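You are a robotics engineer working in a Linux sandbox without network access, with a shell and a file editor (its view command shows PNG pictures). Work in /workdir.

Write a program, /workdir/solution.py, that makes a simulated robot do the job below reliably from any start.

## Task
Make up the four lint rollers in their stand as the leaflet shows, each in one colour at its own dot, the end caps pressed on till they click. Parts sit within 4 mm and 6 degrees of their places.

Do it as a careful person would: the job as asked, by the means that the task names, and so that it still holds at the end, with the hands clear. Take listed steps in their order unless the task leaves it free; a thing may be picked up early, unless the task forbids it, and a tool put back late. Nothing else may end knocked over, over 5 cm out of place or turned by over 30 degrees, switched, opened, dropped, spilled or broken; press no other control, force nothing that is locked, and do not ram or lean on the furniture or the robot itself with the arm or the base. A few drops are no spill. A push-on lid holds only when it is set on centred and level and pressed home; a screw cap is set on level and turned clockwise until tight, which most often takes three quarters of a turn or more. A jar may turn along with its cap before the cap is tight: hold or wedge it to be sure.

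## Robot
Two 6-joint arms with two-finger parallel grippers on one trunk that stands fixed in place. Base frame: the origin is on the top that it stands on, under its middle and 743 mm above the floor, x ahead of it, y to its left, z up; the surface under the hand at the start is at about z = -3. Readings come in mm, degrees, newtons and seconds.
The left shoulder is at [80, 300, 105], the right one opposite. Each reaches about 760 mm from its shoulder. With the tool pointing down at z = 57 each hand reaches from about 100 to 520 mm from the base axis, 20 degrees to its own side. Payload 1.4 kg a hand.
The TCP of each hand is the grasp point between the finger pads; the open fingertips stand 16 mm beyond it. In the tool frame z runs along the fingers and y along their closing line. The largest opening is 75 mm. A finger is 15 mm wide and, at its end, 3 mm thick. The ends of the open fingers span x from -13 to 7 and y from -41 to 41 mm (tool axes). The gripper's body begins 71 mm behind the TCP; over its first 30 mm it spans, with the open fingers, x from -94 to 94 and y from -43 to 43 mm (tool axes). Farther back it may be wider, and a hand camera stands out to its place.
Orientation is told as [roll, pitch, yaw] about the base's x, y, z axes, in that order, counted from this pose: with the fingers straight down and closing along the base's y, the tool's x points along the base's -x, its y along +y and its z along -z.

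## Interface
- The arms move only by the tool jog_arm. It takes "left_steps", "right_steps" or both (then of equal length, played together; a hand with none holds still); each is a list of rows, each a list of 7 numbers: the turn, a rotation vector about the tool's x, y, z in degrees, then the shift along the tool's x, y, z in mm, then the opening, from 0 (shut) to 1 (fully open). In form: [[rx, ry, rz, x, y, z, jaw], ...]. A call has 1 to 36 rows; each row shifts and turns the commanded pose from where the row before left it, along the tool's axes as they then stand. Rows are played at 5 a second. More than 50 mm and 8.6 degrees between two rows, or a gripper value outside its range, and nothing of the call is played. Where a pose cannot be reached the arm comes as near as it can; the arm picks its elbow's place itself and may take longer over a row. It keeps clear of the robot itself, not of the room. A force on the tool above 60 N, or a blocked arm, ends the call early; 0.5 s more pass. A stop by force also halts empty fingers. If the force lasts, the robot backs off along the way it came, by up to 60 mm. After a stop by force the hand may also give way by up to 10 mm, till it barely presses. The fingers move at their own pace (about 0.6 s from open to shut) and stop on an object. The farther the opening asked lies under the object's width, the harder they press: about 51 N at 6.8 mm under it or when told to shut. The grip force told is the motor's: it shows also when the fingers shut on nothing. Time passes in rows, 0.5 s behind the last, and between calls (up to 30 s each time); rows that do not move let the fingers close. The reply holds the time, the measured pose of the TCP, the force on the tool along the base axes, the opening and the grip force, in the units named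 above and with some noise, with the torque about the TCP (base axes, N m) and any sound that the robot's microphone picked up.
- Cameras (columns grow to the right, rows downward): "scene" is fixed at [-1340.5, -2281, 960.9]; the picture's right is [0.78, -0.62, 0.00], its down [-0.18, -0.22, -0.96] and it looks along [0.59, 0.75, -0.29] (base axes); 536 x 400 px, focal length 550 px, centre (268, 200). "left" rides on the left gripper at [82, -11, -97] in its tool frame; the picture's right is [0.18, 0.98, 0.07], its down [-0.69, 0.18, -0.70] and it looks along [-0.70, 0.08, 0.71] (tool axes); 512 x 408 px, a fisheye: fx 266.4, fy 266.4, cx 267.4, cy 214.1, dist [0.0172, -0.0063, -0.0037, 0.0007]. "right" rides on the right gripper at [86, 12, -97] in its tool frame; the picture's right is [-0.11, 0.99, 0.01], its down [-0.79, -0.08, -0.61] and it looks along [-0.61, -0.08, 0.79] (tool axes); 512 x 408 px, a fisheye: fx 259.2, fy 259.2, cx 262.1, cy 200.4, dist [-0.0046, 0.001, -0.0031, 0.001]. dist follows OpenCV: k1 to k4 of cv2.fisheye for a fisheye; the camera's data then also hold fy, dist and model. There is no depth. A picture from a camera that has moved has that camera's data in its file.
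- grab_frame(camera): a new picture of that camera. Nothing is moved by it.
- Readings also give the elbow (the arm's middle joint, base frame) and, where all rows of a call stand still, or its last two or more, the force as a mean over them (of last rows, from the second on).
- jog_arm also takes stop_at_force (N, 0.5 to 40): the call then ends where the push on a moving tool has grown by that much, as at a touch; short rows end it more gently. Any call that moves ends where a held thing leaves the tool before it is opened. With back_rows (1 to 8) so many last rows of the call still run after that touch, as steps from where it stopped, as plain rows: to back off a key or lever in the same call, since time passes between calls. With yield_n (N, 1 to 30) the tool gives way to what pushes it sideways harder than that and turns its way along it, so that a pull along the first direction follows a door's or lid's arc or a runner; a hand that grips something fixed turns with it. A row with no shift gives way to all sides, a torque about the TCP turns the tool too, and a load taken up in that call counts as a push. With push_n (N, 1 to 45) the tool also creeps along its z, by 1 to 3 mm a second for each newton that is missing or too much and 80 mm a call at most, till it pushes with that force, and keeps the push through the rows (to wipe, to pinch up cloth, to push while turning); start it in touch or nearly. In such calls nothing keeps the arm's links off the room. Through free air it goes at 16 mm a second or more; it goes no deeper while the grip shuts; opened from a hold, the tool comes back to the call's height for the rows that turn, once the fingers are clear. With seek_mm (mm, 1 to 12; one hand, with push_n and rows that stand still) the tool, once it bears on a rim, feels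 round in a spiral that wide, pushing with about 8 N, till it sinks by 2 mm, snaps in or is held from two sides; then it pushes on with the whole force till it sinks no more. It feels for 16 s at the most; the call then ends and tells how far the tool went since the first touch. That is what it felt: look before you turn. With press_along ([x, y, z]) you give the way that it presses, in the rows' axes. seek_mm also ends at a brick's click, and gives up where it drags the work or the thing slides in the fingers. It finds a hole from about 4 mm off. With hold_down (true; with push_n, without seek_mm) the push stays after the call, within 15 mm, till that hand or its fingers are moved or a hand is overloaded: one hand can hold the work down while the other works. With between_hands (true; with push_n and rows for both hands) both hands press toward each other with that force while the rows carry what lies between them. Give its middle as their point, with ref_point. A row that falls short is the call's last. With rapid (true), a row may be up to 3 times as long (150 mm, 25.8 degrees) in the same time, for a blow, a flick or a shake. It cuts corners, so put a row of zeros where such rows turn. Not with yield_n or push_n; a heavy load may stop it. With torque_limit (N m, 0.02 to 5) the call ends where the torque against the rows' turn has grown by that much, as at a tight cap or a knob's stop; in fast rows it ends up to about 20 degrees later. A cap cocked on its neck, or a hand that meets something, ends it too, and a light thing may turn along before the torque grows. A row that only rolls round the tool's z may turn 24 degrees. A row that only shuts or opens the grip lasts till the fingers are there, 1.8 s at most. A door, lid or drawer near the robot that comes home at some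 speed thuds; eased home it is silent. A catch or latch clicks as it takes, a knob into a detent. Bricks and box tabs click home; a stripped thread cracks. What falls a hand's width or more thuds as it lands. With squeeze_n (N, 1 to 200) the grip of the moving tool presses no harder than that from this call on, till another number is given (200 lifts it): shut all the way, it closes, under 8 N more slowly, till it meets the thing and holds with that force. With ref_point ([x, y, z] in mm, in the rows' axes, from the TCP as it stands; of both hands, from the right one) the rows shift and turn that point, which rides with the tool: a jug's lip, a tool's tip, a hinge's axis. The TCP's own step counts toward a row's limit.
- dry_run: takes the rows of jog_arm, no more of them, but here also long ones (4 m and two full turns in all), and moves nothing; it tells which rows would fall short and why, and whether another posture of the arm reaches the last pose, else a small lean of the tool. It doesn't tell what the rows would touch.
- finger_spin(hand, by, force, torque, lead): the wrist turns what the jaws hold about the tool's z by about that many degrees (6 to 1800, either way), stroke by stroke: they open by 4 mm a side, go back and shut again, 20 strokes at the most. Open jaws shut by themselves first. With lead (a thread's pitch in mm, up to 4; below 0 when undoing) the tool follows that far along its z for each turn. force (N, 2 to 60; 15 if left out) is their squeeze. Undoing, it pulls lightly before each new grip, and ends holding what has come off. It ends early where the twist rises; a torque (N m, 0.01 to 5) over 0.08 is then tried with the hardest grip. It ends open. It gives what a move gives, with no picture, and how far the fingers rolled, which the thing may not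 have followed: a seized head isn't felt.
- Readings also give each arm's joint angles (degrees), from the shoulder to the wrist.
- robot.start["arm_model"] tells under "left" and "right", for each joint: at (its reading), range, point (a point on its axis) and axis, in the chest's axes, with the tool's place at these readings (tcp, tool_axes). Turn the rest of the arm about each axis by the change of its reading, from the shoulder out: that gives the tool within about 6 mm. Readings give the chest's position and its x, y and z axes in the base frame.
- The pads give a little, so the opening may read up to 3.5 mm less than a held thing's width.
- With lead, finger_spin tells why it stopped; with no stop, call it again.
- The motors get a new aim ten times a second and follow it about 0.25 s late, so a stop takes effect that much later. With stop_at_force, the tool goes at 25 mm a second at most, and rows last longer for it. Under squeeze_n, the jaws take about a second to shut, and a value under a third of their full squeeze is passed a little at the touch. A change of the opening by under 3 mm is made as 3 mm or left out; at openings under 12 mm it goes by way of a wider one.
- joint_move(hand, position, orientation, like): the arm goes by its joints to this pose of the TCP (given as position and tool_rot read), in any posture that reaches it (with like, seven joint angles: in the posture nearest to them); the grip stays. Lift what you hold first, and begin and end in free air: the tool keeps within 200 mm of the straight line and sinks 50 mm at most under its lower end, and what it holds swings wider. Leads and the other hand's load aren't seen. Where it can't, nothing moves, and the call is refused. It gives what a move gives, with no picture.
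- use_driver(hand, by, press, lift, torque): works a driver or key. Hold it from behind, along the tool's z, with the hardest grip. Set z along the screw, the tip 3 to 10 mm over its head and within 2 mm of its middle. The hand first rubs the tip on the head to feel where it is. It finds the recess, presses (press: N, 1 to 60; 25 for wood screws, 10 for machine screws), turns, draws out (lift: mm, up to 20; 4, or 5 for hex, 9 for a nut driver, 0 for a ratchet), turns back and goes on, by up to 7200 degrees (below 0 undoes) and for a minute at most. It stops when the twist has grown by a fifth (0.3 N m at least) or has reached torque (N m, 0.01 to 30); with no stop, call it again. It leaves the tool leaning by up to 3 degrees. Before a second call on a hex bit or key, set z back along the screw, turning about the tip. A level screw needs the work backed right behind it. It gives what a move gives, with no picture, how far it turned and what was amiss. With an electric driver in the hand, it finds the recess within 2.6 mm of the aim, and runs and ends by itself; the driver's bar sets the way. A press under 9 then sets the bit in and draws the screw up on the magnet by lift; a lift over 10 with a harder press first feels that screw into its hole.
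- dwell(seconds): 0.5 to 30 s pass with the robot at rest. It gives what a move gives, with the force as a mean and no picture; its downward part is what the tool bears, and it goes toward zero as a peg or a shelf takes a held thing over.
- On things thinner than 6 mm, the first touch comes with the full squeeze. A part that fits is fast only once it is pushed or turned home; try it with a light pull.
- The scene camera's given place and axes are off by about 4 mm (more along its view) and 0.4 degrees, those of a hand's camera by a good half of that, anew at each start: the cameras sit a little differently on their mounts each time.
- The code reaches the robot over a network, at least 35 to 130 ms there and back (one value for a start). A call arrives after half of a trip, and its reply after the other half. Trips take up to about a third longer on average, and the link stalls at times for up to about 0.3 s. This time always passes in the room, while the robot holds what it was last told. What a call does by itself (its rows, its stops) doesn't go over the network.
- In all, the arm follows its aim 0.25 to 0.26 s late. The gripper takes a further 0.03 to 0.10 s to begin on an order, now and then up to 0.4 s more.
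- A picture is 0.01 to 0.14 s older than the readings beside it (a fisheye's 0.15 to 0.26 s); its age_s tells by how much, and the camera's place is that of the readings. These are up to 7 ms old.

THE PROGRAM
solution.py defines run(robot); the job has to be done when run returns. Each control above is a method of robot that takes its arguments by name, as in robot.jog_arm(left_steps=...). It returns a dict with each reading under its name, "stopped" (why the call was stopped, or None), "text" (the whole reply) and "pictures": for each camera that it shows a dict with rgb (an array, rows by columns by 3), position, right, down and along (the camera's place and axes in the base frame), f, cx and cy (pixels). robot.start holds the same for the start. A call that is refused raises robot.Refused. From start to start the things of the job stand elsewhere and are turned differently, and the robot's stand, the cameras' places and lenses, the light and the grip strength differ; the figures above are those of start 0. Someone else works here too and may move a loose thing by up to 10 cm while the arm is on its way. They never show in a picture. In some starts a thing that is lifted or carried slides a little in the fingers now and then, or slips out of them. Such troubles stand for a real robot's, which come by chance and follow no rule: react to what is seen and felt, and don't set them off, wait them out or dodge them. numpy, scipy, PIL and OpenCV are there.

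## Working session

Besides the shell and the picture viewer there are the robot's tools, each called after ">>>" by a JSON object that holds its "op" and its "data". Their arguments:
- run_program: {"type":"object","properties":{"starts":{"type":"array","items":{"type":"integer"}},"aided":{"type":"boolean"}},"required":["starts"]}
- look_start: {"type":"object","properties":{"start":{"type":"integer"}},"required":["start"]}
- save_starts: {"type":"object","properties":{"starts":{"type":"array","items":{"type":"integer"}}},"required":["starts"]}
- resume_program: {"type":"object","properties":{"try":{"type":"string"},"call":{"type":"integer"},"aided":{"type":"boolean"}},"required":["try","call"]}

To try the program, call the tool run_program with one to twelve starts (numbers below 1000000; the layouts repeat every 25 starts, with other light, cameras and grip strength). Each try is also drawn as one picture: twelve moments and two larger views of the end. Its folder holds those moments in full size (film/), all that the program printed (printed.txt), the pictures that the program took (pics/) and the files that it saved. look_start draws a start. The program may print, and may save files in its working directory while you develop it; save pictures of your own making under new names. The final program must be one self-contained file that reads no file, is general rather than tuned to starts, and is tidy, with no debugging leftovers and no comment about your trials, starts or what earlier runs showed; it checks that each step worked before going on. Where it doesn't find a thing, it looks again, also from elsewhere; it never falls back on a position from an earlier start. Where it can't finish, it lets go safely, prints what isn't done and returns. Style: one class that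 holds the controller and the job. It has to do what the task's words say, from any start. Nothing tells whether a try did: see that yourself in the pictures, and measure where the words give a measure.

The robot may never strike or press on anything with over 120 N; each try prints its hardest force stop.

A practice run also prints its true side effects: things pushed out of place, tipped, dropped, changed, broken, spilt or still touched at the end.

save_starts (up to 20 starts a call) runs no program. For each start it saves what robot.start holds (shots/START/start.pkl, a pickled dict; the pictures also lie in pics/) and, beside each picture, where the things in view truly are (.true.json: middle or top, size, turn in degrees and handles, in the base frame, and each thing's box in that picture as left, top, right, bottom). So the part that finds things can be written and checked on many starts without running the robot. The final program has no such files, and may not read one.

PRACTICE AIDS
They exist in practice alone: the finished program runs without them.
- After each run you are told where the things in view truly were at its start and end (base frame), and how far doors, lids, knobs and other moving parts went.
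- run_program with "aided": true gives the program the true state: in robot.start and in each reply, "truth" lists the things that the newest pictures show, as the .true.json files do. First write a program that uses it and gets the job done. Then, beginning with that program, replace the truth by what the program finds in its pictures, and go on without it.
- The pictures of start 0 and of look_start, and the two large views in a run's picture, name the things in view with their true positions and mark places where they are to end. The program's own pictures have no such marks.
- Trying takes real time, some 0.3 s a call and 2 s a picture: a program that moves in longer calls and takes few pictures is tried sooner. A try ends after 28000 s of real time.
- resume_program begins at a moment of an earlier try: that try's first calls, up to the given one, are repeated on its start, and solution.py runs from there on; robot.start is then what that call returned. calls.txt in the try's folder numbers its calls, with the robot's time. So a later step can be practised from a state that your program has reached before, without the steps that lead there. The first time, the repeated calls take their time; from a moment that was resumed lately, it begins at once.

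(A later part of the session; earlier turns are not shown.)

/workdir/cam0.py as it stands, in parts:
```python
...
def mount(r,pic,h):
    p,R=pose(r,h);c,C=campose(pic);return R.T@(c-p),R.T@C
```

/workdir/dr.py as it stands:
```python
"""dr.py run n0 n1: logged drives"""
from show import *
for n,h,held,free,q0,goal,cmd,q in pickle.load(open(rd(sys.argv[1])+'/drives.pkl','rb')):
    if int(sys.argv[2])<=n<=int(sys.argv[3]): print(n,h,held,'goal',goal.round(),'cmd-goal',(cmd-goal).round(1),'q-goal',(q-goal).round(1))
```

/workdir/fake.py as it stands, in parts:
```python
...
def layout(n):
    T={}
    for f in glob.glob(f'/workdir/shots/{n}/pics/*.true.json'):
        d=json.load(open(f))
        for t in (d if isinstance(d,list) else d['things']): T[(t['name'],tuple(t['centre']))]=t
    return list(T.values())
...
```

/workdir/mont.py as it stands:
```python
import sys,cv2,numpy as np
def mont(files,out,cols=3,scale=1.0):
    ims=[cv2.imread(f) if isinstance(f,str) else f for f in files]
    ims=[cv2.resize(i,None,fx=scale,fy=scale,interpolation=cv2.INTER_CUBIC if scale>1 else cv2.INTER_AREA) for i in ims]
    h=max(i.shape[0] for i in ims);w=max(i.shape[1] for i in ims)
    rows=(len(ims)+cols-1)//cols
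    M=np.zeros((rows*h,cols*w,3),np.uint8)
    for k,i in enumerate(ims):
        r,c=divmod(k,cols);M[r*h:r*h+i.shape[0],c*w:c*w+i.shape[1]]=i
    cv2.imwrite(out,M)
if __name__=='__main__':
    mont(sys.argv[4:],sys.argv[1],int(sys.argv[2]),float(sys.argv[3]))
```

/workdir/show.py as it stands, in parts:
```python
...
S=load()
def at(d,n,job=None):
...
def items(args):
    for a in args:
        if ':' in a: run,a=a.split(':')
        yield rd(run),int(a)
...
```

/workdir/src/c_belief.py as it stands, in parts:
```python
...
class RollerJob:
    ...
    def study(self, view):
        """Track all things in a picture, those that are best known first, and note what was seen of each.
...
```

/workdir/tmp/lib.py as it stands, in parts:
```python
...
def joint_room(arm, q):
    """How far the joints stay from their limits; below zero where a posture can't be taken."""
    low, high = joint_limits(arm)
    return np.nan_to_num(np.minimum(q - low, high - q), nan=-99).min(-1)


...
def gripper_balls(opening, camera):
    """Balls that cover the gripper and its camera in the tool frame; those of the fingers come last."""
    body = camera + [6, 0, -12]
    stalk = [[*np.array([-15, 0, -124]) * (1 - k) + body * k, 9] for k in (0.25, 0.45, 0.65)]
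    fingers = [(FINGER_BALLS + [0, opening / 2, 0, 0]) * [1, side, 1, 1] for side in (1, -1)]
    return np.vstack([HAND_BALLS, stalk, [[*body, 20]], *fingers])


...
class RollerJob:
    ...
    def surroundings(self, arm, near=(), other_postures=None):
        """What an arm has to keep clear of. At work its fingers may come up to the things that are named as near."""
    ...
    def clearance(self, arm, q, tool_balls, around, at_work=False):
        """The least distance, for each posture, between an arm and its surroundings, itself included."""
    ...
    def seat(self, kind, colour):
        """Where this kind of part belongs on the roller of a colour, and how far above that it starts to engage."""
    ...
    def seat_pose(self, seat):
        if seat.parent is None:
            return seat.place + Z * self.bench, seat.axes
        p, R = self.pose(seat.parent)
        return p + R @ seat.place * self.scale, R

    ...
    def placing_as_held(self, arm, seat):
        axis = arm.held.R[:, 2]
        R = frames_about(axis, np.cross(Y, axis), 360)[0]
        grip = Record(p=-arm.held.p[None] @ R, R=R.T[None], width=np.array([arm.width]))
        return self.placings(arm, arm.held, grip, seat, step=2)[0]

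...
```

```bash
cd /workdir && python dr.py 030_39 264 272; echo; python dr.py 030_34 562 569; echo; python dr.py 030_6 238 242; echo; python dr.py 030_6 262 276; echo; python dr.py 030_6 305 316;  sed -n 1,200p src/a_geometry.py
```

```text
265 left None goal [-62.  -1.  -7.  74.  47.  31.] cmd-goal [ 0.1  0.5 -1.   0.6  0.8  0.7] q-goal [ 0.2 -0.  -0.4  0.1 -0.2  0.9]
266 left None goal [-34.  27. -37.  59.  48.  37.] cmd-goal [-0.   1.  -1.  -1.1  0.7  0.7] q-goal [-0.2 -0.2  0.1 -0.  -0.   0.2]
267 left None goal [ 17. -14. -13.  78.  -1.  -2.] cmd-goal [ 0.3 -0.5  0.6  0.5 -0.3 -0.6] q-goal [-0.1 -0.2  0.1 -0.6  0.1  0.1]
268 right None goal [102. -61.  50.  66.  78.  98.] cmd-goal [ 0.3 -0.4 -0.9 -1.   1.2 -0.6] q-goal [-1.  -1.6  0.4 -3.5 -0.6 -4.3]
270 right None goal [ 92. -24.  57.  70.  69. 106.] cmd-goal [-0.1  0.2  0.5  0.7 -0.6  0.6] q-goal [ 0.4  0.1 -0.1  0.6  0.3  0.5]
271 right None goal [ 82. -34.  37.  72.  40.  67.] cmd-goal [-0.4 -0.3 -0.9  0.6 -0.6 -0.5] q-goal [0.2 0.1 0.2 0.  0.5 0.5]
272 right None goal [ 59. -32.  24.  74.  21.  45.] cmd-goal [-0.4  0.2 -1.   0.6 -0.6 -0.7] q-goal [ 0.4 -0.3  0.2 -0.1  0.3  0.4]

562 left ring goal [13.  1. 31. 51. 42. 74.] cmd-goal [ 0.3 -0.6 -0.4  0.2 -0.7  0.7] q-goal [-0.  -0.3  0.4 -0.5 -0.1 -0.2]
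565 left ring goal [-36.  35. -55.  70.  38. -19.] cmd-goal [-0.   1.3 -0.4  0.3 -1.4 -0.1] q-goal [ 0.4  3.1 -6.8  2.7 -0.4  0.4]
567 left ring goal [13.  1. 31. 51. 42. 74.] cmd-goal [ 0.4 -0.6  1.1 -0.9  0.1  1. ] q-goal [-0.1  0.4  0.2 -0.1 -0.9 -0.2]
568 left ring goal [12.  0. 38. 40. 39. 66.] cmd-goal [ 0.2 -0.6  1.1 -1.  -1.4  0. ] q-goal [ 0.4  0.4  0.3 -0.1 -0.9  0.7]

239 right handle goal [-48.  11.   7.  70.  25. -40.] cmd-goal [-0.1 -1.3 -1.  -0.4  1.2 -0.4] q-goal [ 0.2 -0.2  0.   0.1 -0.1  0.1]

262 right None goal [-37.  61. -46.  32. -21. -54.] cmd-goal [ 0.2  1.2 -1.1  1.1  0.1  0.1] q-goal [ 0.  -0.5  0.4 -0.2 -0.  -0.1]
263 right None goal [-37.  62. -46.  32. -21. -54.] cmd-goal [ 0.2  1.3 -1.2  1.1 -0.  -0.1] q-goal [ 0.1 -0.4  0.1 -0.1 -0.  -0.1]
264 right None goal [-37.  62. -46.  32. -21. -54.] cmd-goal [-0.2  1.4 -1.2  1.1 -0.  -0.1] q-goal [ 0.  -0.2 -0.   0.   0.  -0. ]
266 right handle goal [-37.  64. -62.  46. -21. -54.] cmd-goal [ 0.   1.3 -1.3  0.9 -0.1 -0.1] q-goal [-0.2 -0.1 -0.1  0.2  0.1  0.2]
269 right handle goal [-35.  52. -63.  31. -29. -42.] cmd-goal [ 0.  -1.8 -1.3 -1.7 -0.7  0.4] q-goal [-2.2 -0.2 -0.6  9.2  4.6  0.4]
271 right handle goal [-38.  64. -62.  46. -21. -54.] cmd-goal [ 0.2  1.2 -1.2  0.9  0.7 -0.5] q-goal [-0.1  2.6 -5.6  3.1 -0.1  0.1]
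272 right handle goal [-35.  57. -63.  50. -20. -37.] cmd-goal [-0.1 -1.7  0.6  0.9  0.7  0.3] q-goal [-0.5 -1.9  4.  -0.2 -0.1 -0.5]
274 right handle goal [-38.  67. -68.  49. -21. -53.] cmd-goal [-0.   1.2 -1.2  0.9 -0.8 -0.4] q-goal [ 0.2  0.8 -2.2  1.  -0.1  0.5]
275 right handle goal [-33.  67. -70.  55. -26. -48.] cmd-goal [-0.1 -1.8  0.6  0.9 -0.9  0.3] q-goal [-1.  -0.7  1.5 -0.2  0.6  0.3]
276 right handle goal [-38.  66. -62.  45. -22. -53.] cmd-goal [ 0.1 -1.7  0.6 -1.3  0.7 -0.4] q-goal [ 0.2 -1.1  0.8 -0.6 -0.1  0.3]

305 right None goal [-38.  64. -50.  34. -21. -53.] cmd-goal [ 0.   0.   0.6 -1.3 -0.1 -0.5] q-goal [ 0.  -0.2 -0.  -0.   0.   0.1]
307 right handle goal [-38.  69. -71.  49. -21. -53.] cmd-goal [ 0.3  1.2 -1.3  0.9 -0.1 -0.2] q-goal [-0.1 -1.3  2.2 -1.2  0.1  0.3]
310 right handle goal [-30.  64. -67.  40. -17. -51.] cmd-goal [-0.1 -1.7  0.5 -1.7  0.7  0.4] q-goal [-4.   1.2  0.1  8.6  4.3  1.4]
312 right handle goal [-38.  67. -68.  48. -21. -53.] cmd-goal [-0.2  1.2 -1.3 -1.5 -0.8 -0.5] q-goal [ 0.1  1.2 -4.5  1.5 -0.2  0.1]
313 right handle goal [-32.  56. -66.  44. -22. -41.] cmd-goal [-0.1 -1.9  0.5 -1.8 -0.9  0.3] q-goal [-1.8 -0.5  1.1  5.1  1.2  0.1]
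315 right handle goal [-38.  69. -73.  50. -22. -53.] cmd-goal [-0.1  1.3 -1.3  0.9 -0.8 -0.4] q-goal [ 0.1 -1.1  2.   0.4  0.   0.2]
316 right handle goal [-39.  63. -63.  44. -17. -42.] cmd-goal [-0.3 -1.9  0.4 -1.6  0.6  0.3] q-goal [-0.1 -0.6  0.9 -1.1 -0.3 -0.2]
"""Make up four lint rollers in their stand with a two-armed robot.

The order is the leaflet's: handles, guard rings, cores, refills, end caps.

The hand cameras first survey the bench. One Kalman filter then holds the poses of all parts together with the
errors of both arms, and every picture refines it by the outlines of the parts. Each part is looked at again before
it is taken, measured in the fingers, lined up over its seat with both cameras, lowered, and checked where it sits.

Lengths are in mm, angles in degrees and forces in newtons. A pose is a point p and a rotation matrix R.
"""
from itertools import pairwise, product
from types import SimpleNamespace as Record

import cv2
import numpy as np
from scipy.optimize import least_squares
from scipy.spatial import ConvexHull
from scipy.spatial.transform import Rotation

# ---------------------------------------------------------------------------------------------------- geometry

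X, Y, Z = np.eye(3)
DEGREE = np.pi / 180
TOOL_DOWN = np.diag([-1.0, 1.0, -1.0])


def length(v):
    return np.sqrt(np.sum(np.square(v), axis=-1))


def unit(v):
    return v / (length(v)[..., None] + 1e-12)


def turn(axis, degrees):
    """Rotation(s) about the x, y or z axis, which is given as 0, 1 or 2."""
    angle = np.radians(degrees)
    i, j = (axis + 1) % 3, (axis + 2) % 3
    R = np.zeros(np.shape(angle) + (3, 3))
    R[..., axis, axis] = 1
    R[..., i, i] = R[..., j, j] = np.cos(angle)
    R[..., j, i] = np.sin(angle)
    R[..., i, j] = -R[..., j, i]
    return R


def rotation(vector):
    return Rotation.from_rotvec(vector, degrees=True).as_matrix()


def rotation_vector(R):
    return Rotation.from_matrix(R).as_rotvec(degrees=True)


def angle_between(a, b):
    return np.degrees(np.arctan2(length(np.cross(a, b)), np.sum(a * b, axis=-1)))


def align(a, b):
    """The smallest rotation that takes direction a to direction b."""
    return rotation(unit(np.cross(a, b)) * angle_between(a, b))


def frames_about(axis, toward, step):
    """Rotations whose z is the axis, this many degrees apart; the first one's x leans toward a direction."""
    across = unit(np.cross(axis, toward))
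    return np.column_stack([np.cross(across, axis), across, axis]) @ turn(2, np.arange(0, 360, step))


def twist_map(origin, R, point):
    """Takes a small shift and turn of a frame, in the axes R, to the shift and turn of a point that rides on it."""
    M = np.zeros((6, 6))
    M[:3, :3] = M[3:, 3:] = R
    M[:3, 3:] = np.cross(R.T, point - origin).T * DEGREE
    return M


def eased(steps):
    """Shares of a way that is this many full steps long, with a gentle start and end."""
    count = int(np.ceil(steps + min(steps, 2) + 1e-6))
    speeds = np.minimum(np.minimum(np.arange(1, count + 1), np.arange(count, 0, -1)), 3)
    return np.cumsum(speeds) / speeds.sum()


def tool_axes(heading, tilt):
    """Tool rotation(s) with a level closing line and the fingers raised from straight down toward the heading."""
    return turn(2, heading) @ turn(1, -np.asarray(tilt, float)) @ TOOL_DOWN


# ---------------------------------------------------------------------------------------------------- the arms

SIDE = {"left": 1, "right": -1}
OTHER = {"left": "right", "right": "left"}
SHOULDER = {hand: np.array([60.0, 300.0 * side, 105.0]) for hand, side in SIDE.items()}
SHOULDER_OFFSET, UPPER_ARM, FOREARM, WRIST = 20.0, 264.0, np.array([245.0, 0.0, 60.0]), 74.0
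WRIST_TO_TCP = np.array([44.0, 0.0, 166.3])
FLANGE = turn(1, 90)
JOINT_LOW = np.array([-135.0, -80.0, -66.0, -84.0, -78.0, -112.0])
JOINT_HIGH = np.array([135.0, 112.0, 80.0, 85.0, 78.0, 112.0])
JOINT_STOPS = np.array([[-146.0, -87.0, -87.0, -87.0, -87.0, -117.0], [146.0, 117.0, 84.0, 87.0, 87.0, 117.0]])
LINK_MASSES = (1.47, 0.98, 0.47, 0.4, 0.7)
JOINT_REACH = np.array([5.5, 5.5, 5.5, 4.5, 4.0, 3.0])
STIFFNESS = np.array([80.0, 80.0, 80.0, 10.0, 10.0, 10.0]) * DEGREE
FULL_OPENING = 75.0

# An arm's errors: joint offsets, sag for each N m, backlash, the joints' play and the whole arm's stray, which differ
# with each posture, and the shift and turn of its camera's mount and of its base. The readings and commands are those
# of an arm without any.
OFFSET, SAG, BACKLASH, PLAY, STRAY, MOUNT, BASE = (slice(*span) for span in pairwise((0, 6, 12, 18, 24, 27, 33, 39)))
ARM_ERRORS = np.r_[np.zeros(6), [0, 0.045, 0.06, 0.3, 0.36, 0.3], [0.14, 0.055, 0.02, 0.13, 0.11, 0.08], np.zeros(15),
                   [0, 0, 0, 0, -0.77, 0]]
ARM_SPREAD = np.r_[[1.5, 0.3, 0.3, 2.4, 2.0, 2.5], [0, 0.02, 0.03, 0.1, 0.2, 0.3], [0.03, 0, 0, 0.04, 0.04, 0.04],
                   [0.09, 0.07, 0.07, 0.1, 0.1, 0.1], [0.3, 0.3, 0.3], [2.5, 2.5, 2.5, 0.25, 0.25, 0.25],
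                   [3, 2.5, 2, 0.2, 0.3, 0]]
AS_READ = {hand: Record(hand=hand, errors=np.zeros(len(ARM_ERRORS))) for hand in SIDE}

# The arms' foot plates, the balls over them that the robot keeps each hand out of, and the camera mast between them.
FOOT, FOOT_HALF = {hand: shoulder * [1, 1, 0] for hand, shoulder in SHOULDER.items()}, np.array([38, 102, 14])
GUARDED = {hand: np.array([[*FOOT[hand] + [0, y, 32], 44] for y in np.linspace(-72, 72, 7)]
                          + [[*FOOT[OTHER[hand]] + [0, y, 18], 49] for y in np.linspace(-79, 79, 7)]
                          + [[*FOOT[OTHER[hand]] + Z * z, 72] for z in (105, 155)]) for hand in SIDE}
MAST = [(np.array(start, float), np.array(end, float), radius) for start, end, radius in (
    ([-5, 0, -10], [-5, 0, 62], 60), ([0, 0, 0], [0, 0, 122], 48), ([0, 0, 115], [-140, 0, 500], 30))]

# How far each joint stops short of its command: by friction, by friction for each N m, by sag for each N m, and anyway.
LAG = np.array([[0.32, 0, 0, 0], [0.17, 0.125, 0, -0.1], [0.15, 0.125, 0, -0.1], [0.55, 0.37, 0, -0.05],
                [0.5, 0.5, 0, 0], [0.43, 0.2, 0, 0]])
LAG_SPREAD = np.array([[0.08, 0, 0, 0.03]] + 2 * [[0.08, 0.03, 0.03, 0.08]] + 3 * [[0.12, 0.15, 0.12, 0.06]])

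# Corners of the convex pieces of a finger (y counts from its pad) and of the palm, in the tool frame.
FINGER = (np.array([[7, 0, 16], [7, 3, 16], [-6, 0, 16], [-6, 3, 16], [7, 0, -70], [7, 30, -70], [7, 30, -46],
                    [-55, 0, -35], [-55, 10, -35], [-55, 0, -70], [-55, 23, -70]], float),
          np.array([[-55, 0, -35], [-55, 10, -35], [-55, 0, -70], [-55, 23, -70], [-102, 0, -52], [-102, 22, -52],
                    [-102, 0, -70], [-102, 22, -70]], float))
FINGERTIPS = FINGER[0][0]
PALM = np.array([[x, y, z] for x in (-104, 8) for y in (-42, 42) for z in (-135, -63)], float)

# Balls (x, y, z, radius) that cover the links, each in the frame of its link.
LINK_BALLS = [np.array(balls, float) for balls in (
    [[0, 0, -65, 46], [20, 0, 0, 46]],
    [[0, 0, z, 43] for z in (55, 105, 155, 205)],
    [[0, 0, 0, 48], [45, 0, 55, 42]] + [[x, 0, 60, 37] for x in (95, 145, 195)],
    [[0, 0, 0, 40], [64, 0, 50, 35], [64, 0, 80, 36]])]
LINK_ENDS = np.cumsum([len(balls) for balls in LINK_BALLS])
HAND_BALLS = np.array([[-44, 0, z, 32] for z in (-180, -145, -112)]
                      + [[x, y, -80, 19] for x in (-88, -48, -9) for y in (-24, 0, 24)], float)
FINGER_BALLS = np.array([[3.5, 1.5, 12.5, 4], [-5, 1.5, 10, 4.5], [2, 3, 2, 5.5], [-13, 2.5, 0, 6], [0, 6, -12, 8],
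                         [-24, 4, -14, 9], [-3, 12, -30, 12], [-38, 8, -33, 13], [-6, 17, -52, 16],
                         [-45, 12, -55, 16], [-86, 11, -61, 15]], float)


def arm_base(arm):
    return SHOULDER[arm.hand] + arm.errors[BASE][:3] + arm.errors[STRAY], rotation(arm.errors[BASE][3:])


def arm_chain(arm, q):
    """Joint points, joint axes, link frames and tool pose for one or many sets of joint angles."""
    q, (origin, upright) = np.asarray(q, float), arm_base(arm)
    base = upright @ turn(2, q[..., 0])
    upper = base @ turn(1, q[..., 1])
    fore = upper @ turn(1, q[..., 2])
    wrist = fore @ turn(1, q[..., 3])
    R = wrist @ turn(2, -q[..., 4]) @ turn(0, q[..., 5]) @ FLANGE
    shoulder = origin + SHOULDER_OFFSET * base[..., 0]
    elbow = shoulder + UPPER_ARM * upper[..., 2]
    knuckle = elbow + fore @ FOREARM
    centre = knuckle + WRIST * wrist[..., 0]
    points = [np.broadcast_to(origin, elbow.shape), shoulder, elbow, knuckle, centre, centre]
    axes = [base[..., 2], base[..., 1], base[..., 1], base[..., 1], -wrist[..., 2], R[..., 2]]
    return Record(points=np.stack(points, -2), axes=np.stack(axes, -2), frames=(base, upper, fore, wrist),
                  p=centre + R @ WRIST_TO_TCP, R=R)


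def joint_angles(arm, p, R):
    """Joint angles, with the elbow up, for one or many tool poses; NaN where a pose is out of reach."""
    origin, upright = arm_base(arm)
    centre = (p - R @ WRIST_TO_TCP - origin) @ upright
    swing = np.degrees(np.arctan2(centre[..., 1], centre[..., 0]))
    M = turn(2, -swing) @ upright.T @ R @ FLANGE.T
    sideways = -np.degrees(np.arcsin(np.clip(M[..., 1, 0], -1, 1)))
    pitch = np.degrees(np.arctan2(-M[..., 2, 0], M[..., 0, 0]))
    M = turn(2, sideways) @ turn(1, -pitch) @ M
    roll = np.degrees(np.arctan2(M[..., 2, 1], M[..., 1, 1]))
    out = length(centre[..., :2]) - SHOULDER_OFFSET - WRIST * np.cos(pitch * DEGREE)
    up = centre[..., 2] + WRIST * np.sin(pitch * DEGREE)
    fore = length(FOREARM)
    cosine = (out ** 2 + up ** 2 - UPPER_ARM ** 2 - fore ** 2) / (2 * UPPER_ARM * fore)
    bend = np.where(np.abs(cosine) <= 1, np.arccos(np.clip(cosine, -1, 1)), np.nan)
    shoulder = np.degrees(np.arctan2(out, up) - np.arctan2(fore * np.sin(bend), UPPER_ARM + fore * np.cos(bend)))
    elbow = np.degrees(bend + np.arctan2(FOREARM[2], FOREARM[0])) - 90
    return np.stack([swing, shoulder, elbow, pitch - shoulder - elbow, sideways, roll], -1)


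def joint_limits(arm):
    """The range of the true joint angles in which their readings are within the limits too."""
    return JOINT_LOW + np.maximum(arm.errors[OFFSET], -1), JOINT_HIGH + np.minimum(arm.errors[OFFSET], 1)


def joint_room(arm, q):
    """How far the joints stay from their limits; below zero where a posture can't be taken."""
```

```bash
cd /workdir && export OMP_NUM_THREADS=1 && (timeout 550 python fake.py 6 31 & timeout 550 python fake.py 56 81; wait); ls shots; python - <<'E'
from fake import *
for n in sorted(int(x) for x in os.listdir('shots')):
    T=layout(n);print(n,[(t['centre'],[v for k,v in t.items() if 'turn' in k or 'yaw' in k][0]) for t in T if t['name'].endswith('stand')])
E
```

```text
56 17s 102 500 | *r2.2 *r0.9 l3.4 FAIL the right arm finds no free way @carry_out,stand_by,withdraw,travel
6 79s 590 3019 | *r2.2 *r1.6 l2.6 l4.2 *r2.1 l3.8 r2.8 | r2.8 r2.8 *l-3.4 l1.4 r-2.4 | l2.8 l3.5 l3.7 l4.2 | l2.7 l3.5 r3.7 *l4.6 FAIL neither arm can bring the grey refill to its place @next_move
81 71s 523 2719 | *r2.2 *r1.2 l3.4 l4.0 r4.0 r3.4 | r2.8 l3.5 r1.2 r0.2 | l2.8 l2.9 l3.7 l4.2 | l2.7 l3.3 r3.7 FAIL neither arm can bring the grey refill to its place @next_move
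31 128s 758 3788 | *r2.1 *r2.0 l3.1 l3.9 *r2.1 l3.7 r2.7 | r2.7 r2.8 *r-4.3 *l-0.0 r1.0 r-3.3 | l3.3 l4.0 l4.1 l1.3 | l3.3 l4.0 r4.0 *l-2.2 l2.0 | l4.5 l4.6 *l2.3 r3.3 FAIL neither arm can bring the red cap to its place @next_move
0
1
10
11
12
13
14
15
16
17
18
19
2
4
5
6
7
8
9
0 [([207.0, -141.0, 19.0], -95.0)]
1 [([211.0, -31.0, 20.0], 89.0)]
2 [([275.0, -114.0, 20.0], -90.0)]
4 [([279.0, -98.0, 17.0], -93.0)]
5 [([260.0, -114.0, 15.0], -90.0)]
6 [([185.0, -184.0, 15.0], -99.0)]
7 [([199.0, -76.0, 12.0], 124.0)]
8 [([279.0, -134.0, 17.0], -95.0)]
9 [([277.0, -86.0, 19.0], -82.0)]
10 [([248.0, -102.0, 15.0], -91.0)]
11 [([249.0, -116.0, 18.0], -96.0)]
12 [([271.0, -114.0, 16.0], -91.0)]
13 [([180.0, -80.0, 17.0], 118.0)]
14 [([251.0, -141.0, 19.0], -89.0)]
15 [([211.0, -145.0, 11.0], 94.0)]
16 [([185.0, -58.0, 13.0], 95.0)]
17 [([251.0, 57.0, 16.0], -83.0)]
18 [([198.0, -112.0, 16.0], -96.0)]
19 [([213.0, -155.0, 19.0], -92.0)]
```

```bash
cd /workdir && sed -n 200,367p src/a_geometry.py
```

```text
    """How far the joints stay from their limits; below zero where a posture can't be taken."""
    low, high = joint_limits(arm)
    return np.nan_to_num(np.minimum(q - low, high - q), nan=-99).min(-1)


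def arm_jacobian(chain, point):
    """Shift and turn of a point on the hand for one degree of each joint."""
    return np.vstack([np.cross(chain.axes, point - chain.points).T * DEGREE, chain.axes.T])


def gravity_torques(chain):
    """The torque (N m) that the arm's own weight puts on each joint."""
    points = chain.points
    centres = [*(points[1:5] + points[2:6]) / 2, points[5] + chain.R @ [20, 0, 80]]
    torques = np.zeros(6)
    for link, (centre, mass) in enumerate(zip(centres, LINK_MASSES), 2):
        torques[:link] -= 9.81e-3 * mass * np.cross(chain.axes, centre - points)[:link, 2]
    return torques


def deflection(chain, point, force):
    """How far the commands have to lead the joints for the hand to push with a force at a point."""
    return np.cross(chain.axes, point - chain.points) @ force / 1000 / STIFFNESS


def gripper_pieces(opening):
    """Corners of the gripper's convex pieces in the tool frame."""
    return [(piece + Y * opening / 2) * [1, side, 1] for piece in FINGER for side in (1, -1)] + [PALM]


def gripper_balls(opening, camera):
    """Balls that cover the gripper and its camera in the tool frame; those of the fingers come last."""
    body = camera + [6, 0, -12]
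    stalk = [[*np.array([-15, 0, -124]) * (1 - k) + body * k, 9] for k in (0.25, 0.45, 0.65)]
    fingers = [(FINGER_BALLS + [0, opening / 2, 0, 0]) * [1, side, 1, 1] for side in (1, -1)]
    return np.vstack([HAND_BALLS, stalk, [[*body, 20]], *fingers])


def arm_balls(arm, q, tool_balls):
    """Centres (postures x balls x 3) and radii of the balls that cover an arm, from the shoulder out."""
    chain = arm_chain(arm, q)
    frames = [(chain.points[:, i], chain.frames[i], balls) for i, balls in enumerate(LINK_BALLS)]
    frames.append((chain.p, chain.R, tool_balls))
    centres = [p[:, None] + balls[:, :3] @ R.transpose(0, 2, 1) for p, R, balls in frames]
    return np.concatenate(centres, 1), np.concatenate([balls[:, 3] for _, _, balls in frames])


def cylinder_distance(points, start, end, radius):
    half = length(end - start) / 2
    offset = points - (start + end) / 2
    along = offset @ unit(end - start)
    side = np.sqrt(np.maximum(np.einsum("...i,...i", offset, offset) - along ** 2, 0)) - radius
    ends = np.abs(along) - half
    return np.where((side > 0) & (ends > 0), np.hypot(side, ends), np.maximum(side, ends))


def ball_gaps(points, centres, radii):
    """For rows of points, the distance from each to the nearest ball of the same row."""
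    squares = np.sum(points ** 2, 2)[:, :, None] + np.sum(centres ** 2, 2)[:, None]
    return (np.sqrt(np.abs(squares - 2 * points @ centres.transpose(0, 2, 1))) - radii).min(2)


def body_gap(hand, centres, radii):
    """How far the hand stays from its own upper arm, the arms' feet and the mast, for rows of an arm's balls."""
    _, upper, _, wrist = LINK_ENDS
    gaps = [ball_gaps(centres[:, wrist:], centres[:, :upper], radii[:upper]),
            ball_gaps(centres[:, wrist:], GUARDED[hand][None, :, :3], GUARDED[hand][:, 3])]
    gaps += [cylinder_distance(centres[:, wrist:], *piece) + 3 for piece in MAST[:2]]
    return (np.min(gaps, 0) - radii[wrist:]).min(1)


def box_distance(points, centre, R, half):
    excess = np.abs((points - centre) @ R) - half
    return length(np.maximum(excess, 0)) + np.minimum(excess.max(-1), 0)


# ---------------------------------------------------------------------------------------------------- the parts

COLOURS = ("red", "orange", "green", "blue")
TINTS = ("grey", "bench", "wood") + COLOURS

# Sections (radius, height) of the parts, anticlockwise, for a kit of scale 1; the true scale is measured.
PROFILES = {kind: np.array(profile, float) for kind, profile in {
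    "handle": [[0, 0], [9.9, 0], [11, 1.2], [11, 36], [13.1, 52], [13.5, 60], [13.5, 73], [12.9, 82], [11.75, 91.3],
               [4.85, 91.3], [4.85, 208.5], [2.7, 211.1], [0, 211.1]],
    "ring": [[6.5, 0], [23.9, 0], [24.8, 0.9], [24.8, 9], [24, 9.8], [6.5, 9.8], [5.6, 8.9], [5.6, 0.9]],
    "core": [[5.6, 0], [17.8, 0], [18.7, 1], [18.7, 99.9], [5.6, 99.9]],
    "refill": [[19.6, 0], [24.05, 0], [24.05, 101.5], [19.6, 101.5]],
    "cap": [[0, 0], [20.7, 0], [21.2, 0.5], [21.2, 13.9], [19.4, 16], [0, 16]],
    "socket": [[13.1, 9.7], [18.2, 9.7], [18.2, 41.2], [13.1, 41.2]],
    "dot": [[0, 9.7], [9.1, 9.7], [9.1, 9.9], [0, 9.9]]}.items()}
RADIUS = {kind: profile[:, 0].max() for kind, profile in PROFILES.items()}
HEIGHT = {kind: profile[:, 1].max() for kind, profile in PROFILES.items()}
GRIP_LENGTH, GRIP_BULGE, ROD_RADIUS, LYING_SLANT = 91.0, 66.0, 4.8, 93.6
STAND_HALF = np.array([159.0, 45.5, 4.85])
SOCKET_PITCH, SOCKET_ROW, DOT_ROW = 79.05, -9.0, 27.9


def socket_place(index):
    return np.array([(index - 1.5) * SOCKET_PITCH, SOCKET_ROW, 0.0])


def solids_of(thing):
    """The solids of revolution of a thing, each as its profile, its place in the thing's frame and its tint."""
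    if thing.kind != "stand":
        return [(PROFILES[thing.kind], np.zeros(3), thing.colour)]
    dots = [(PROFILES["dot"], socket_place(i) + Y * (DOT_ROW - SOCKET_ROW), colour)
            for i, colour in enumerate(thing.order)]
    return dots + [(PROFILES["socket"], socket_place(i), "grey") for i in range(len(thing.order))]


def outline(profile, eye, spacing, with_creases):
    """Points, tangents and outward directions along the edges of a solid seen from eye, and which are creases."""
    edges = np.roll(profile, -1, 0) - profile
    normals = unit(edges[:, ::-1] * [1, -1])
    out, bearing = np.hypot(eye[0], eye[1]) + 1e-9, np.arctan2(eye[1], eye[0])
    level = normals[:, 1] * (eye[2] - profile[:, 1]) - normals[:, 0] * profile[:, 0]
    rows = []
    for i, (corner, edge, normal) in enumerate(zip(profile, edges, normals)):
        if corner[0] > 0 and normals[i - 1] @ edge < 0:
            angles = np.linspace(0, 2 * np.pi, max(12, int(2 * np.pi * corner[0] / spacing)), endpoint=False) + 0.1
            before, after = (normals[k, 0] * out * np.cos(angles) + level[k] > 0 for k in (i - 1, i))
            crease = before & after & with_creases
            rows += [[angles[k], *corner, 0, 0, 1, *(normals[i - 1] + normal), crease[k]]
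                     for k in np.flatnonzero((before != after) | crease)]
        if corner[0] > 0 and abs(level[i]) < abs(normal[0]) * out:
            angle, count = np.arccos(-level[i] / (normal[0] * out)), round(length(edge) / spacing)
            rows += [[side * angle, *(corner + edge * (k + 0.5) / count), *unit(edge), 0, *normal, False]
                     for side in (1, -1) for k in range(count)]
    rows = np.array(rows, float).reshape(-1, 9)
    frames = turn(2, np.degrees(rows[:, 0] + bearing))
    radial, around = frames[..., 0], frames[..., 1]
    return (radial * rows[:, 1:2] + Z * rows[:, 2:3], radial * rows[:, 3:4] + Z * rows[:, 4:5] + around * rows[:, 5:6],
            radial * rows[:, 6:7] + Z * rows[:, 7:8], rows[:, 8] > 0)


def hidden_by_solid(profile, eye, points):
    """Which points a solid hides from the eye; all are given in the solid's frame."""
    edges = np.roll(profile, -1, 0) - profile
    nr, nz = unit(edges[:, ::-1] * [1, -1]).T
    rays = points - eye
    offset = nr * profile[:, 0] + nz * (profile[:, 1] - eye[2])
    a = nr ** 2 * np.sum(rays[:, :2] ** 2, 1)[:, None] - (nz * rays[:, 2:]) ** 2
    b = nr ** 2 * (rays[:, :2] @ eye[:2])[:, None] + offset * nz * rays[:, 2:]
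    c = nr ** 2 * (eye[:2] @ eye[:2]) - offset ** 2
    root = np.sqrt(np.maximum(b * b - a * c, 0))
    t = np.stack([-b - root, -b + root]) / (a + 1e-12)
    hits = eye + t[..., None] * rays[:, None]
    dr, dz = np.hypot(hits[..., 0], hits[..., 1]) - profile[:, 0], hits[..., 2] - profile[:, 1]
    share = (dr * edges[:, 0] + dz * edges[:, 1]) / np.sum(edges ** 2, 1)
    on_face = (np.abs(nr * dr + nz * dz) < 0.02) & (share >= 0) & (share <= 1)
    return (on_face & (t > 0) & (t < 1 - 2 / length(rays)[:, None])).any((0, 2))


def hidden_by_piece(corners, eye, points, margin):
    """Which points a convex piece, grown by the margin, hides from the eye."""
    planes = ConvexHull(corners).equations
    rate = (points - eye) @ planes[:, :3].T
    t = -(planes[:, :3] @ eye + planes[:, 3] - margin) / (rate + 1e-12)
    enter, leave = np.where(rate < 0, t, 0).max(1), np.where(rate > 0, t, 1).min(1)
    return (enter < leave) & (enter < 1 - 5 / length(points - eye))


def hidden_by_balls(centres, radii, eye, points):
    along = np.clip(unit(points - eye) @ (centres - eye).T, 0, length(points - eye)[:, None] - 8)
    return (length(eye + along[..., None] * unit(points - eye)[:, None] - centres) < radii).any(1)
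```

```bash
cd /workdir && grep -B12 -A24 '^537 SETB' runs/030_start40/log.txt | grep -v -E 'glide|over mouth' | cut -c1-190;  grep -B12 -A24 '^539 SETB' runs/030_start43/log.txt | grep -v -E 'glide|over mouth'| cut -c1-190; cat show.py | head -30; ls runs/030_start40/ | grep -E '^[cv]05[23]'
```

```text
525   look right seen 12 missed
525  placed -0.14674929802966116 [-0.92  0.57  0.  ] tilt 0.3
525 MOVE t=756 real=852 gcore2 left ('core', 'blue') merit 3.8 lean 50 h 84 slide 0 [161.  55.  -5.] [-73.  18.  -7.  30.   2.  -0.]
529   look left seen 13 missed
532   look left seen 12 missed
534  jaws [ 0 25] 33.6 22.3
537   look left seen 14 missed ('| held', True) [62.1  -0.4  53.82] [-0.75  0.01 -0.66]
537 SETBACK the grey core can't be brought to its seat as it is held ['carry_out', 'carry_out', 'set_down']
541   look left seen 6 missed ('| held', True) [61.98 -0.02 53.96] [-0.74  0.   -0.67]
543  jaws [50.99] 51.6 0.1
546   look left seen 9 missed
547   look right seen 0 missed
547 MOVE t=791 real=888 gcore2 left ('core', 'blue') merit 3.5 lean 50 h 84 slide 0 [162.  55.  -5.] [-73.  18.  -7.  30.   2.  -0.]
552   look left seen 18 missed
556   look left seen 16 missed
559  jaws [ 0 25] 34.2 21.9
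562   look left seen 17 missed ('| held', True) [63.95 -0.73 51.65] [-0.76  0.01 -0.64]
566   look left seen 4 missed ('| held', True) [63.35 -0.48 53.75] [-0.75  0.01 -0.66]
570   look left seen 4 missed ('| held', True) [63.46 -0.54 53.29] [-0.75  0.01 -0.66]
571   look right seen 0 missed ('| held', None) [63.46 -0.54 53.29] [-0.75  0.01 -0.66]
523   look right seen 14 missed
523  placed 0.8056949840350094 [-0.49  0.36  0.  ] tilt 0.3
523 MOVE t=727 real=819 gcore0 left ('core', 'green') merit 3.9 lean 50 h 89 slide 0 [312. 168.  -1.] [-73.  12.  -3.  31.   2.   0.]
531   look left seen 8 missed
534   look left seen 8 missed
536  jaws [ 0 25] 36.3 21.8
539   look left seen 7 missed ('| held', True) [67.09  0.44 57.18] [-0.75 -0.01 -0.67]
539 SETBACK the grey core can't be brought to its seat as it is held ['carry_out', 'carry_out', 'set_down']
544   look left seen 12 missed ('| held', True) [67.21  0.42 57.03] [-0.75 -0.   -0.66]
546  jaws [53.02] 53.4 0.0
549   look left seen 16 missed gcore3
550   look right seen 0 missed
550 MOVE t=768 real=858 gcore2 left ('core', 'green') merit 3.9 lean 50 h 89 slide 0 [107.  62.  -1.] [-73.  11.  -2.  31.   2.   0.]
555   look left seen 12 missed
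558   look left seen 12 missed
561  jaws [ 0 25] 36.3 21.8
564   look left seen 14 missed ('| held', True) [67.97  0.16 55.63] [-0.76 -0.   -0.64]
568   look left seen 6 missed ('| held', True) [67.53  0.4  57.76] [-0.75 -0.   -0.66]
572   look left seen 7 missed ('| held', True) [67.47  0.36 57.86] [-0.75 -0.   -0.66]
573   look right seen 0 missed ('| held', None) [67.47  0.36 57.86] [-0.75 -0.   -0.66]
"""show.py run:n ... : overlays of logged pictures (after studying them); run like 022_0; a bare n keeps the run"""
from dev import *
from mont import mont
import os
S=load()
def at(d,n,job=None):
    fs=sorted(glob.glob(d+'/v*.pkl'));f=min(fs,key=lambda f:abs(int(f[-8:-4])-n))
    st,h,pic=pickle.load(open(f,'rb'));j=S.RollerJob.__new__(S.RollerJob);vars(j).update(upgrade(st));j.robot=S.Record(grab_frame=lambda camera:{'pictures':{camera:pic}})
    if not hasattr(j.arms[h],'palettes'):
        import t1
        job=job or t1.setup(d if os.path.exists(d+'/log.pkl') else rd('017_1'))[1]
        for k in j.arms: j.arms[k].palettes=getattr(job.arms[k],'palettes',[])
    for a in j.arms.values(): vars(a).setdefault('failures',[])
    return j,j.picture(j.arms[h])
def rd(x): return glob.glob('/workdir/runs/'+(x.replace('_','_start') if '_' in x else x+'*'))[0]
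def items(args):
    for a in args:
        if ':' in a: run,a=a.split(':')
        yield rd(run),int(a)
if __name__=='__main__':
    k=float(os.environ.get('K',1.5));ims=[]
    for d,n in items(sys.argv[1:]):
        j,v=at(d,n);j.study(v);im=overlay(S,j,v,k)[int(float(os.environ.get('TOP',100))*k):].copy();cv2.putText(im,str(n),(5,20),0,0.7,(0,0,255),2);ims.append(im)
    mont(ims,'tmp/a.png',min(len(ims),int(os.environ.get('C',2))),1)
c0525.pkl
v0524.pkl
v0525.pkl
v0529.pkl
v0532.pkl
v0537.pkl
```

```bash
cd /workdir && cat > t83.py <<'E'
from show import *
for d,n in items(sys.argv[2:]):
    j,v=at(d,n);j.study(v);arm=v.arm;seat=j.seat('core',sys.argv[1])
    old=j.rate
    def rate(arm,p,R,opening,near):
        m,q=old(arm,p,R,opening,near);room=S.joint_room(arm,q).min(-1);i=np.unravel_index(room.argmax(),room.shape)
        gap=j.clearance(arm,q[i],S.gripper_balls(opening,arm.mount[0]),j.surroundings(arm,near,[]),True)
        print(m.max().round(1),room.max().round(1),gap.round(),q[i][3].round());return m,q
    j.rate=rate;print(arm.held.p,arm.held.R[:,2],j.seat_pose(seat)[0],j.seat_pose(seat)[1][:,2]);j.placing_as_held(arm,seat)
E
export OMP_NUM_THREADS=1; python t83.py blue 030_40:537; python t83.py green 030_43:539
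```

```text
[62.11 -0.39 53.83] [-0.75  0.01 -0.66] [ 195.73 -187.53  101.24] [0. 0. 1.]
-inf -3.2 [24. 31. 58. 93. 27. 25.] [-73.  38. -70.  73.   1.   0.]
-inf -3.2 [26. 38. 64. 93. 35. 39.] [-73.  38. -70.  73.   1.   0.]
-inf -3.2 [31. 48. 69. 93. 46. 55.] [-73.  38. -70.  73.   1.   0.]
-inf -3.2 [43. 58. 75. 93. 61. 86.] [-73.  38. -70.  73.   1.   0.]
-inf -3.2 [24. 31. 58. 93. 28. 46.] [-73.  38. -70.  73.   1.   0.]
-inf -3.2 [26. 38. 64. 93. 38. 62.] [-73.  38. -70.  73.   1.   0.]
-inf -3.2 [31. 48. 69. 93. 52. 79.] [-73.  38. -70.  73.   1.   0.]
-inf -99.0 [ 91. 102. 113. 113. 109.  nan] [-73.  38. -70.  73.   1.   0.]
[67.1   0.43 57.2 ] [-0.75 -0.01 -0.67] [ 189.92 -155.67  112.5 ] [0.01 0.   1.  ]
-inf -4.0 [24. 44. 50. 41. 22. 23.] [-72.  34. -70.  78.   2.   0.]
-inf -4.0 [36. 51. 49. 41. 38. 38.] [-72.  34. -70.  78.   2.   0.]
-inf -4.0 [43. 51. 48. 41. 53. 55.] [-72.  34. -70.  78.   2.   0.]
-inf -4.0 [52. 50. 47. 41. 54. 55.] [-72.  34. -70.  78.   2.   0.]
-inf -4.0 [24. 44. 50. 41. 39. 51.] [-72.  34. -70.  78.   2.   0.]
-inf -4.0 [36. 51. 49. 41. 49. 50.] [-72.  34. -70.  78.   2.   0.]
-inf -4.0 [43. 51. 48. 41. 51. 47.] [-72.  34. -70.  78.   2.   0.]
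-inf -4.0 [52. 50. 47. 41. 49. 42.] [-72.  34. -70.  78.   2.   0.]
```

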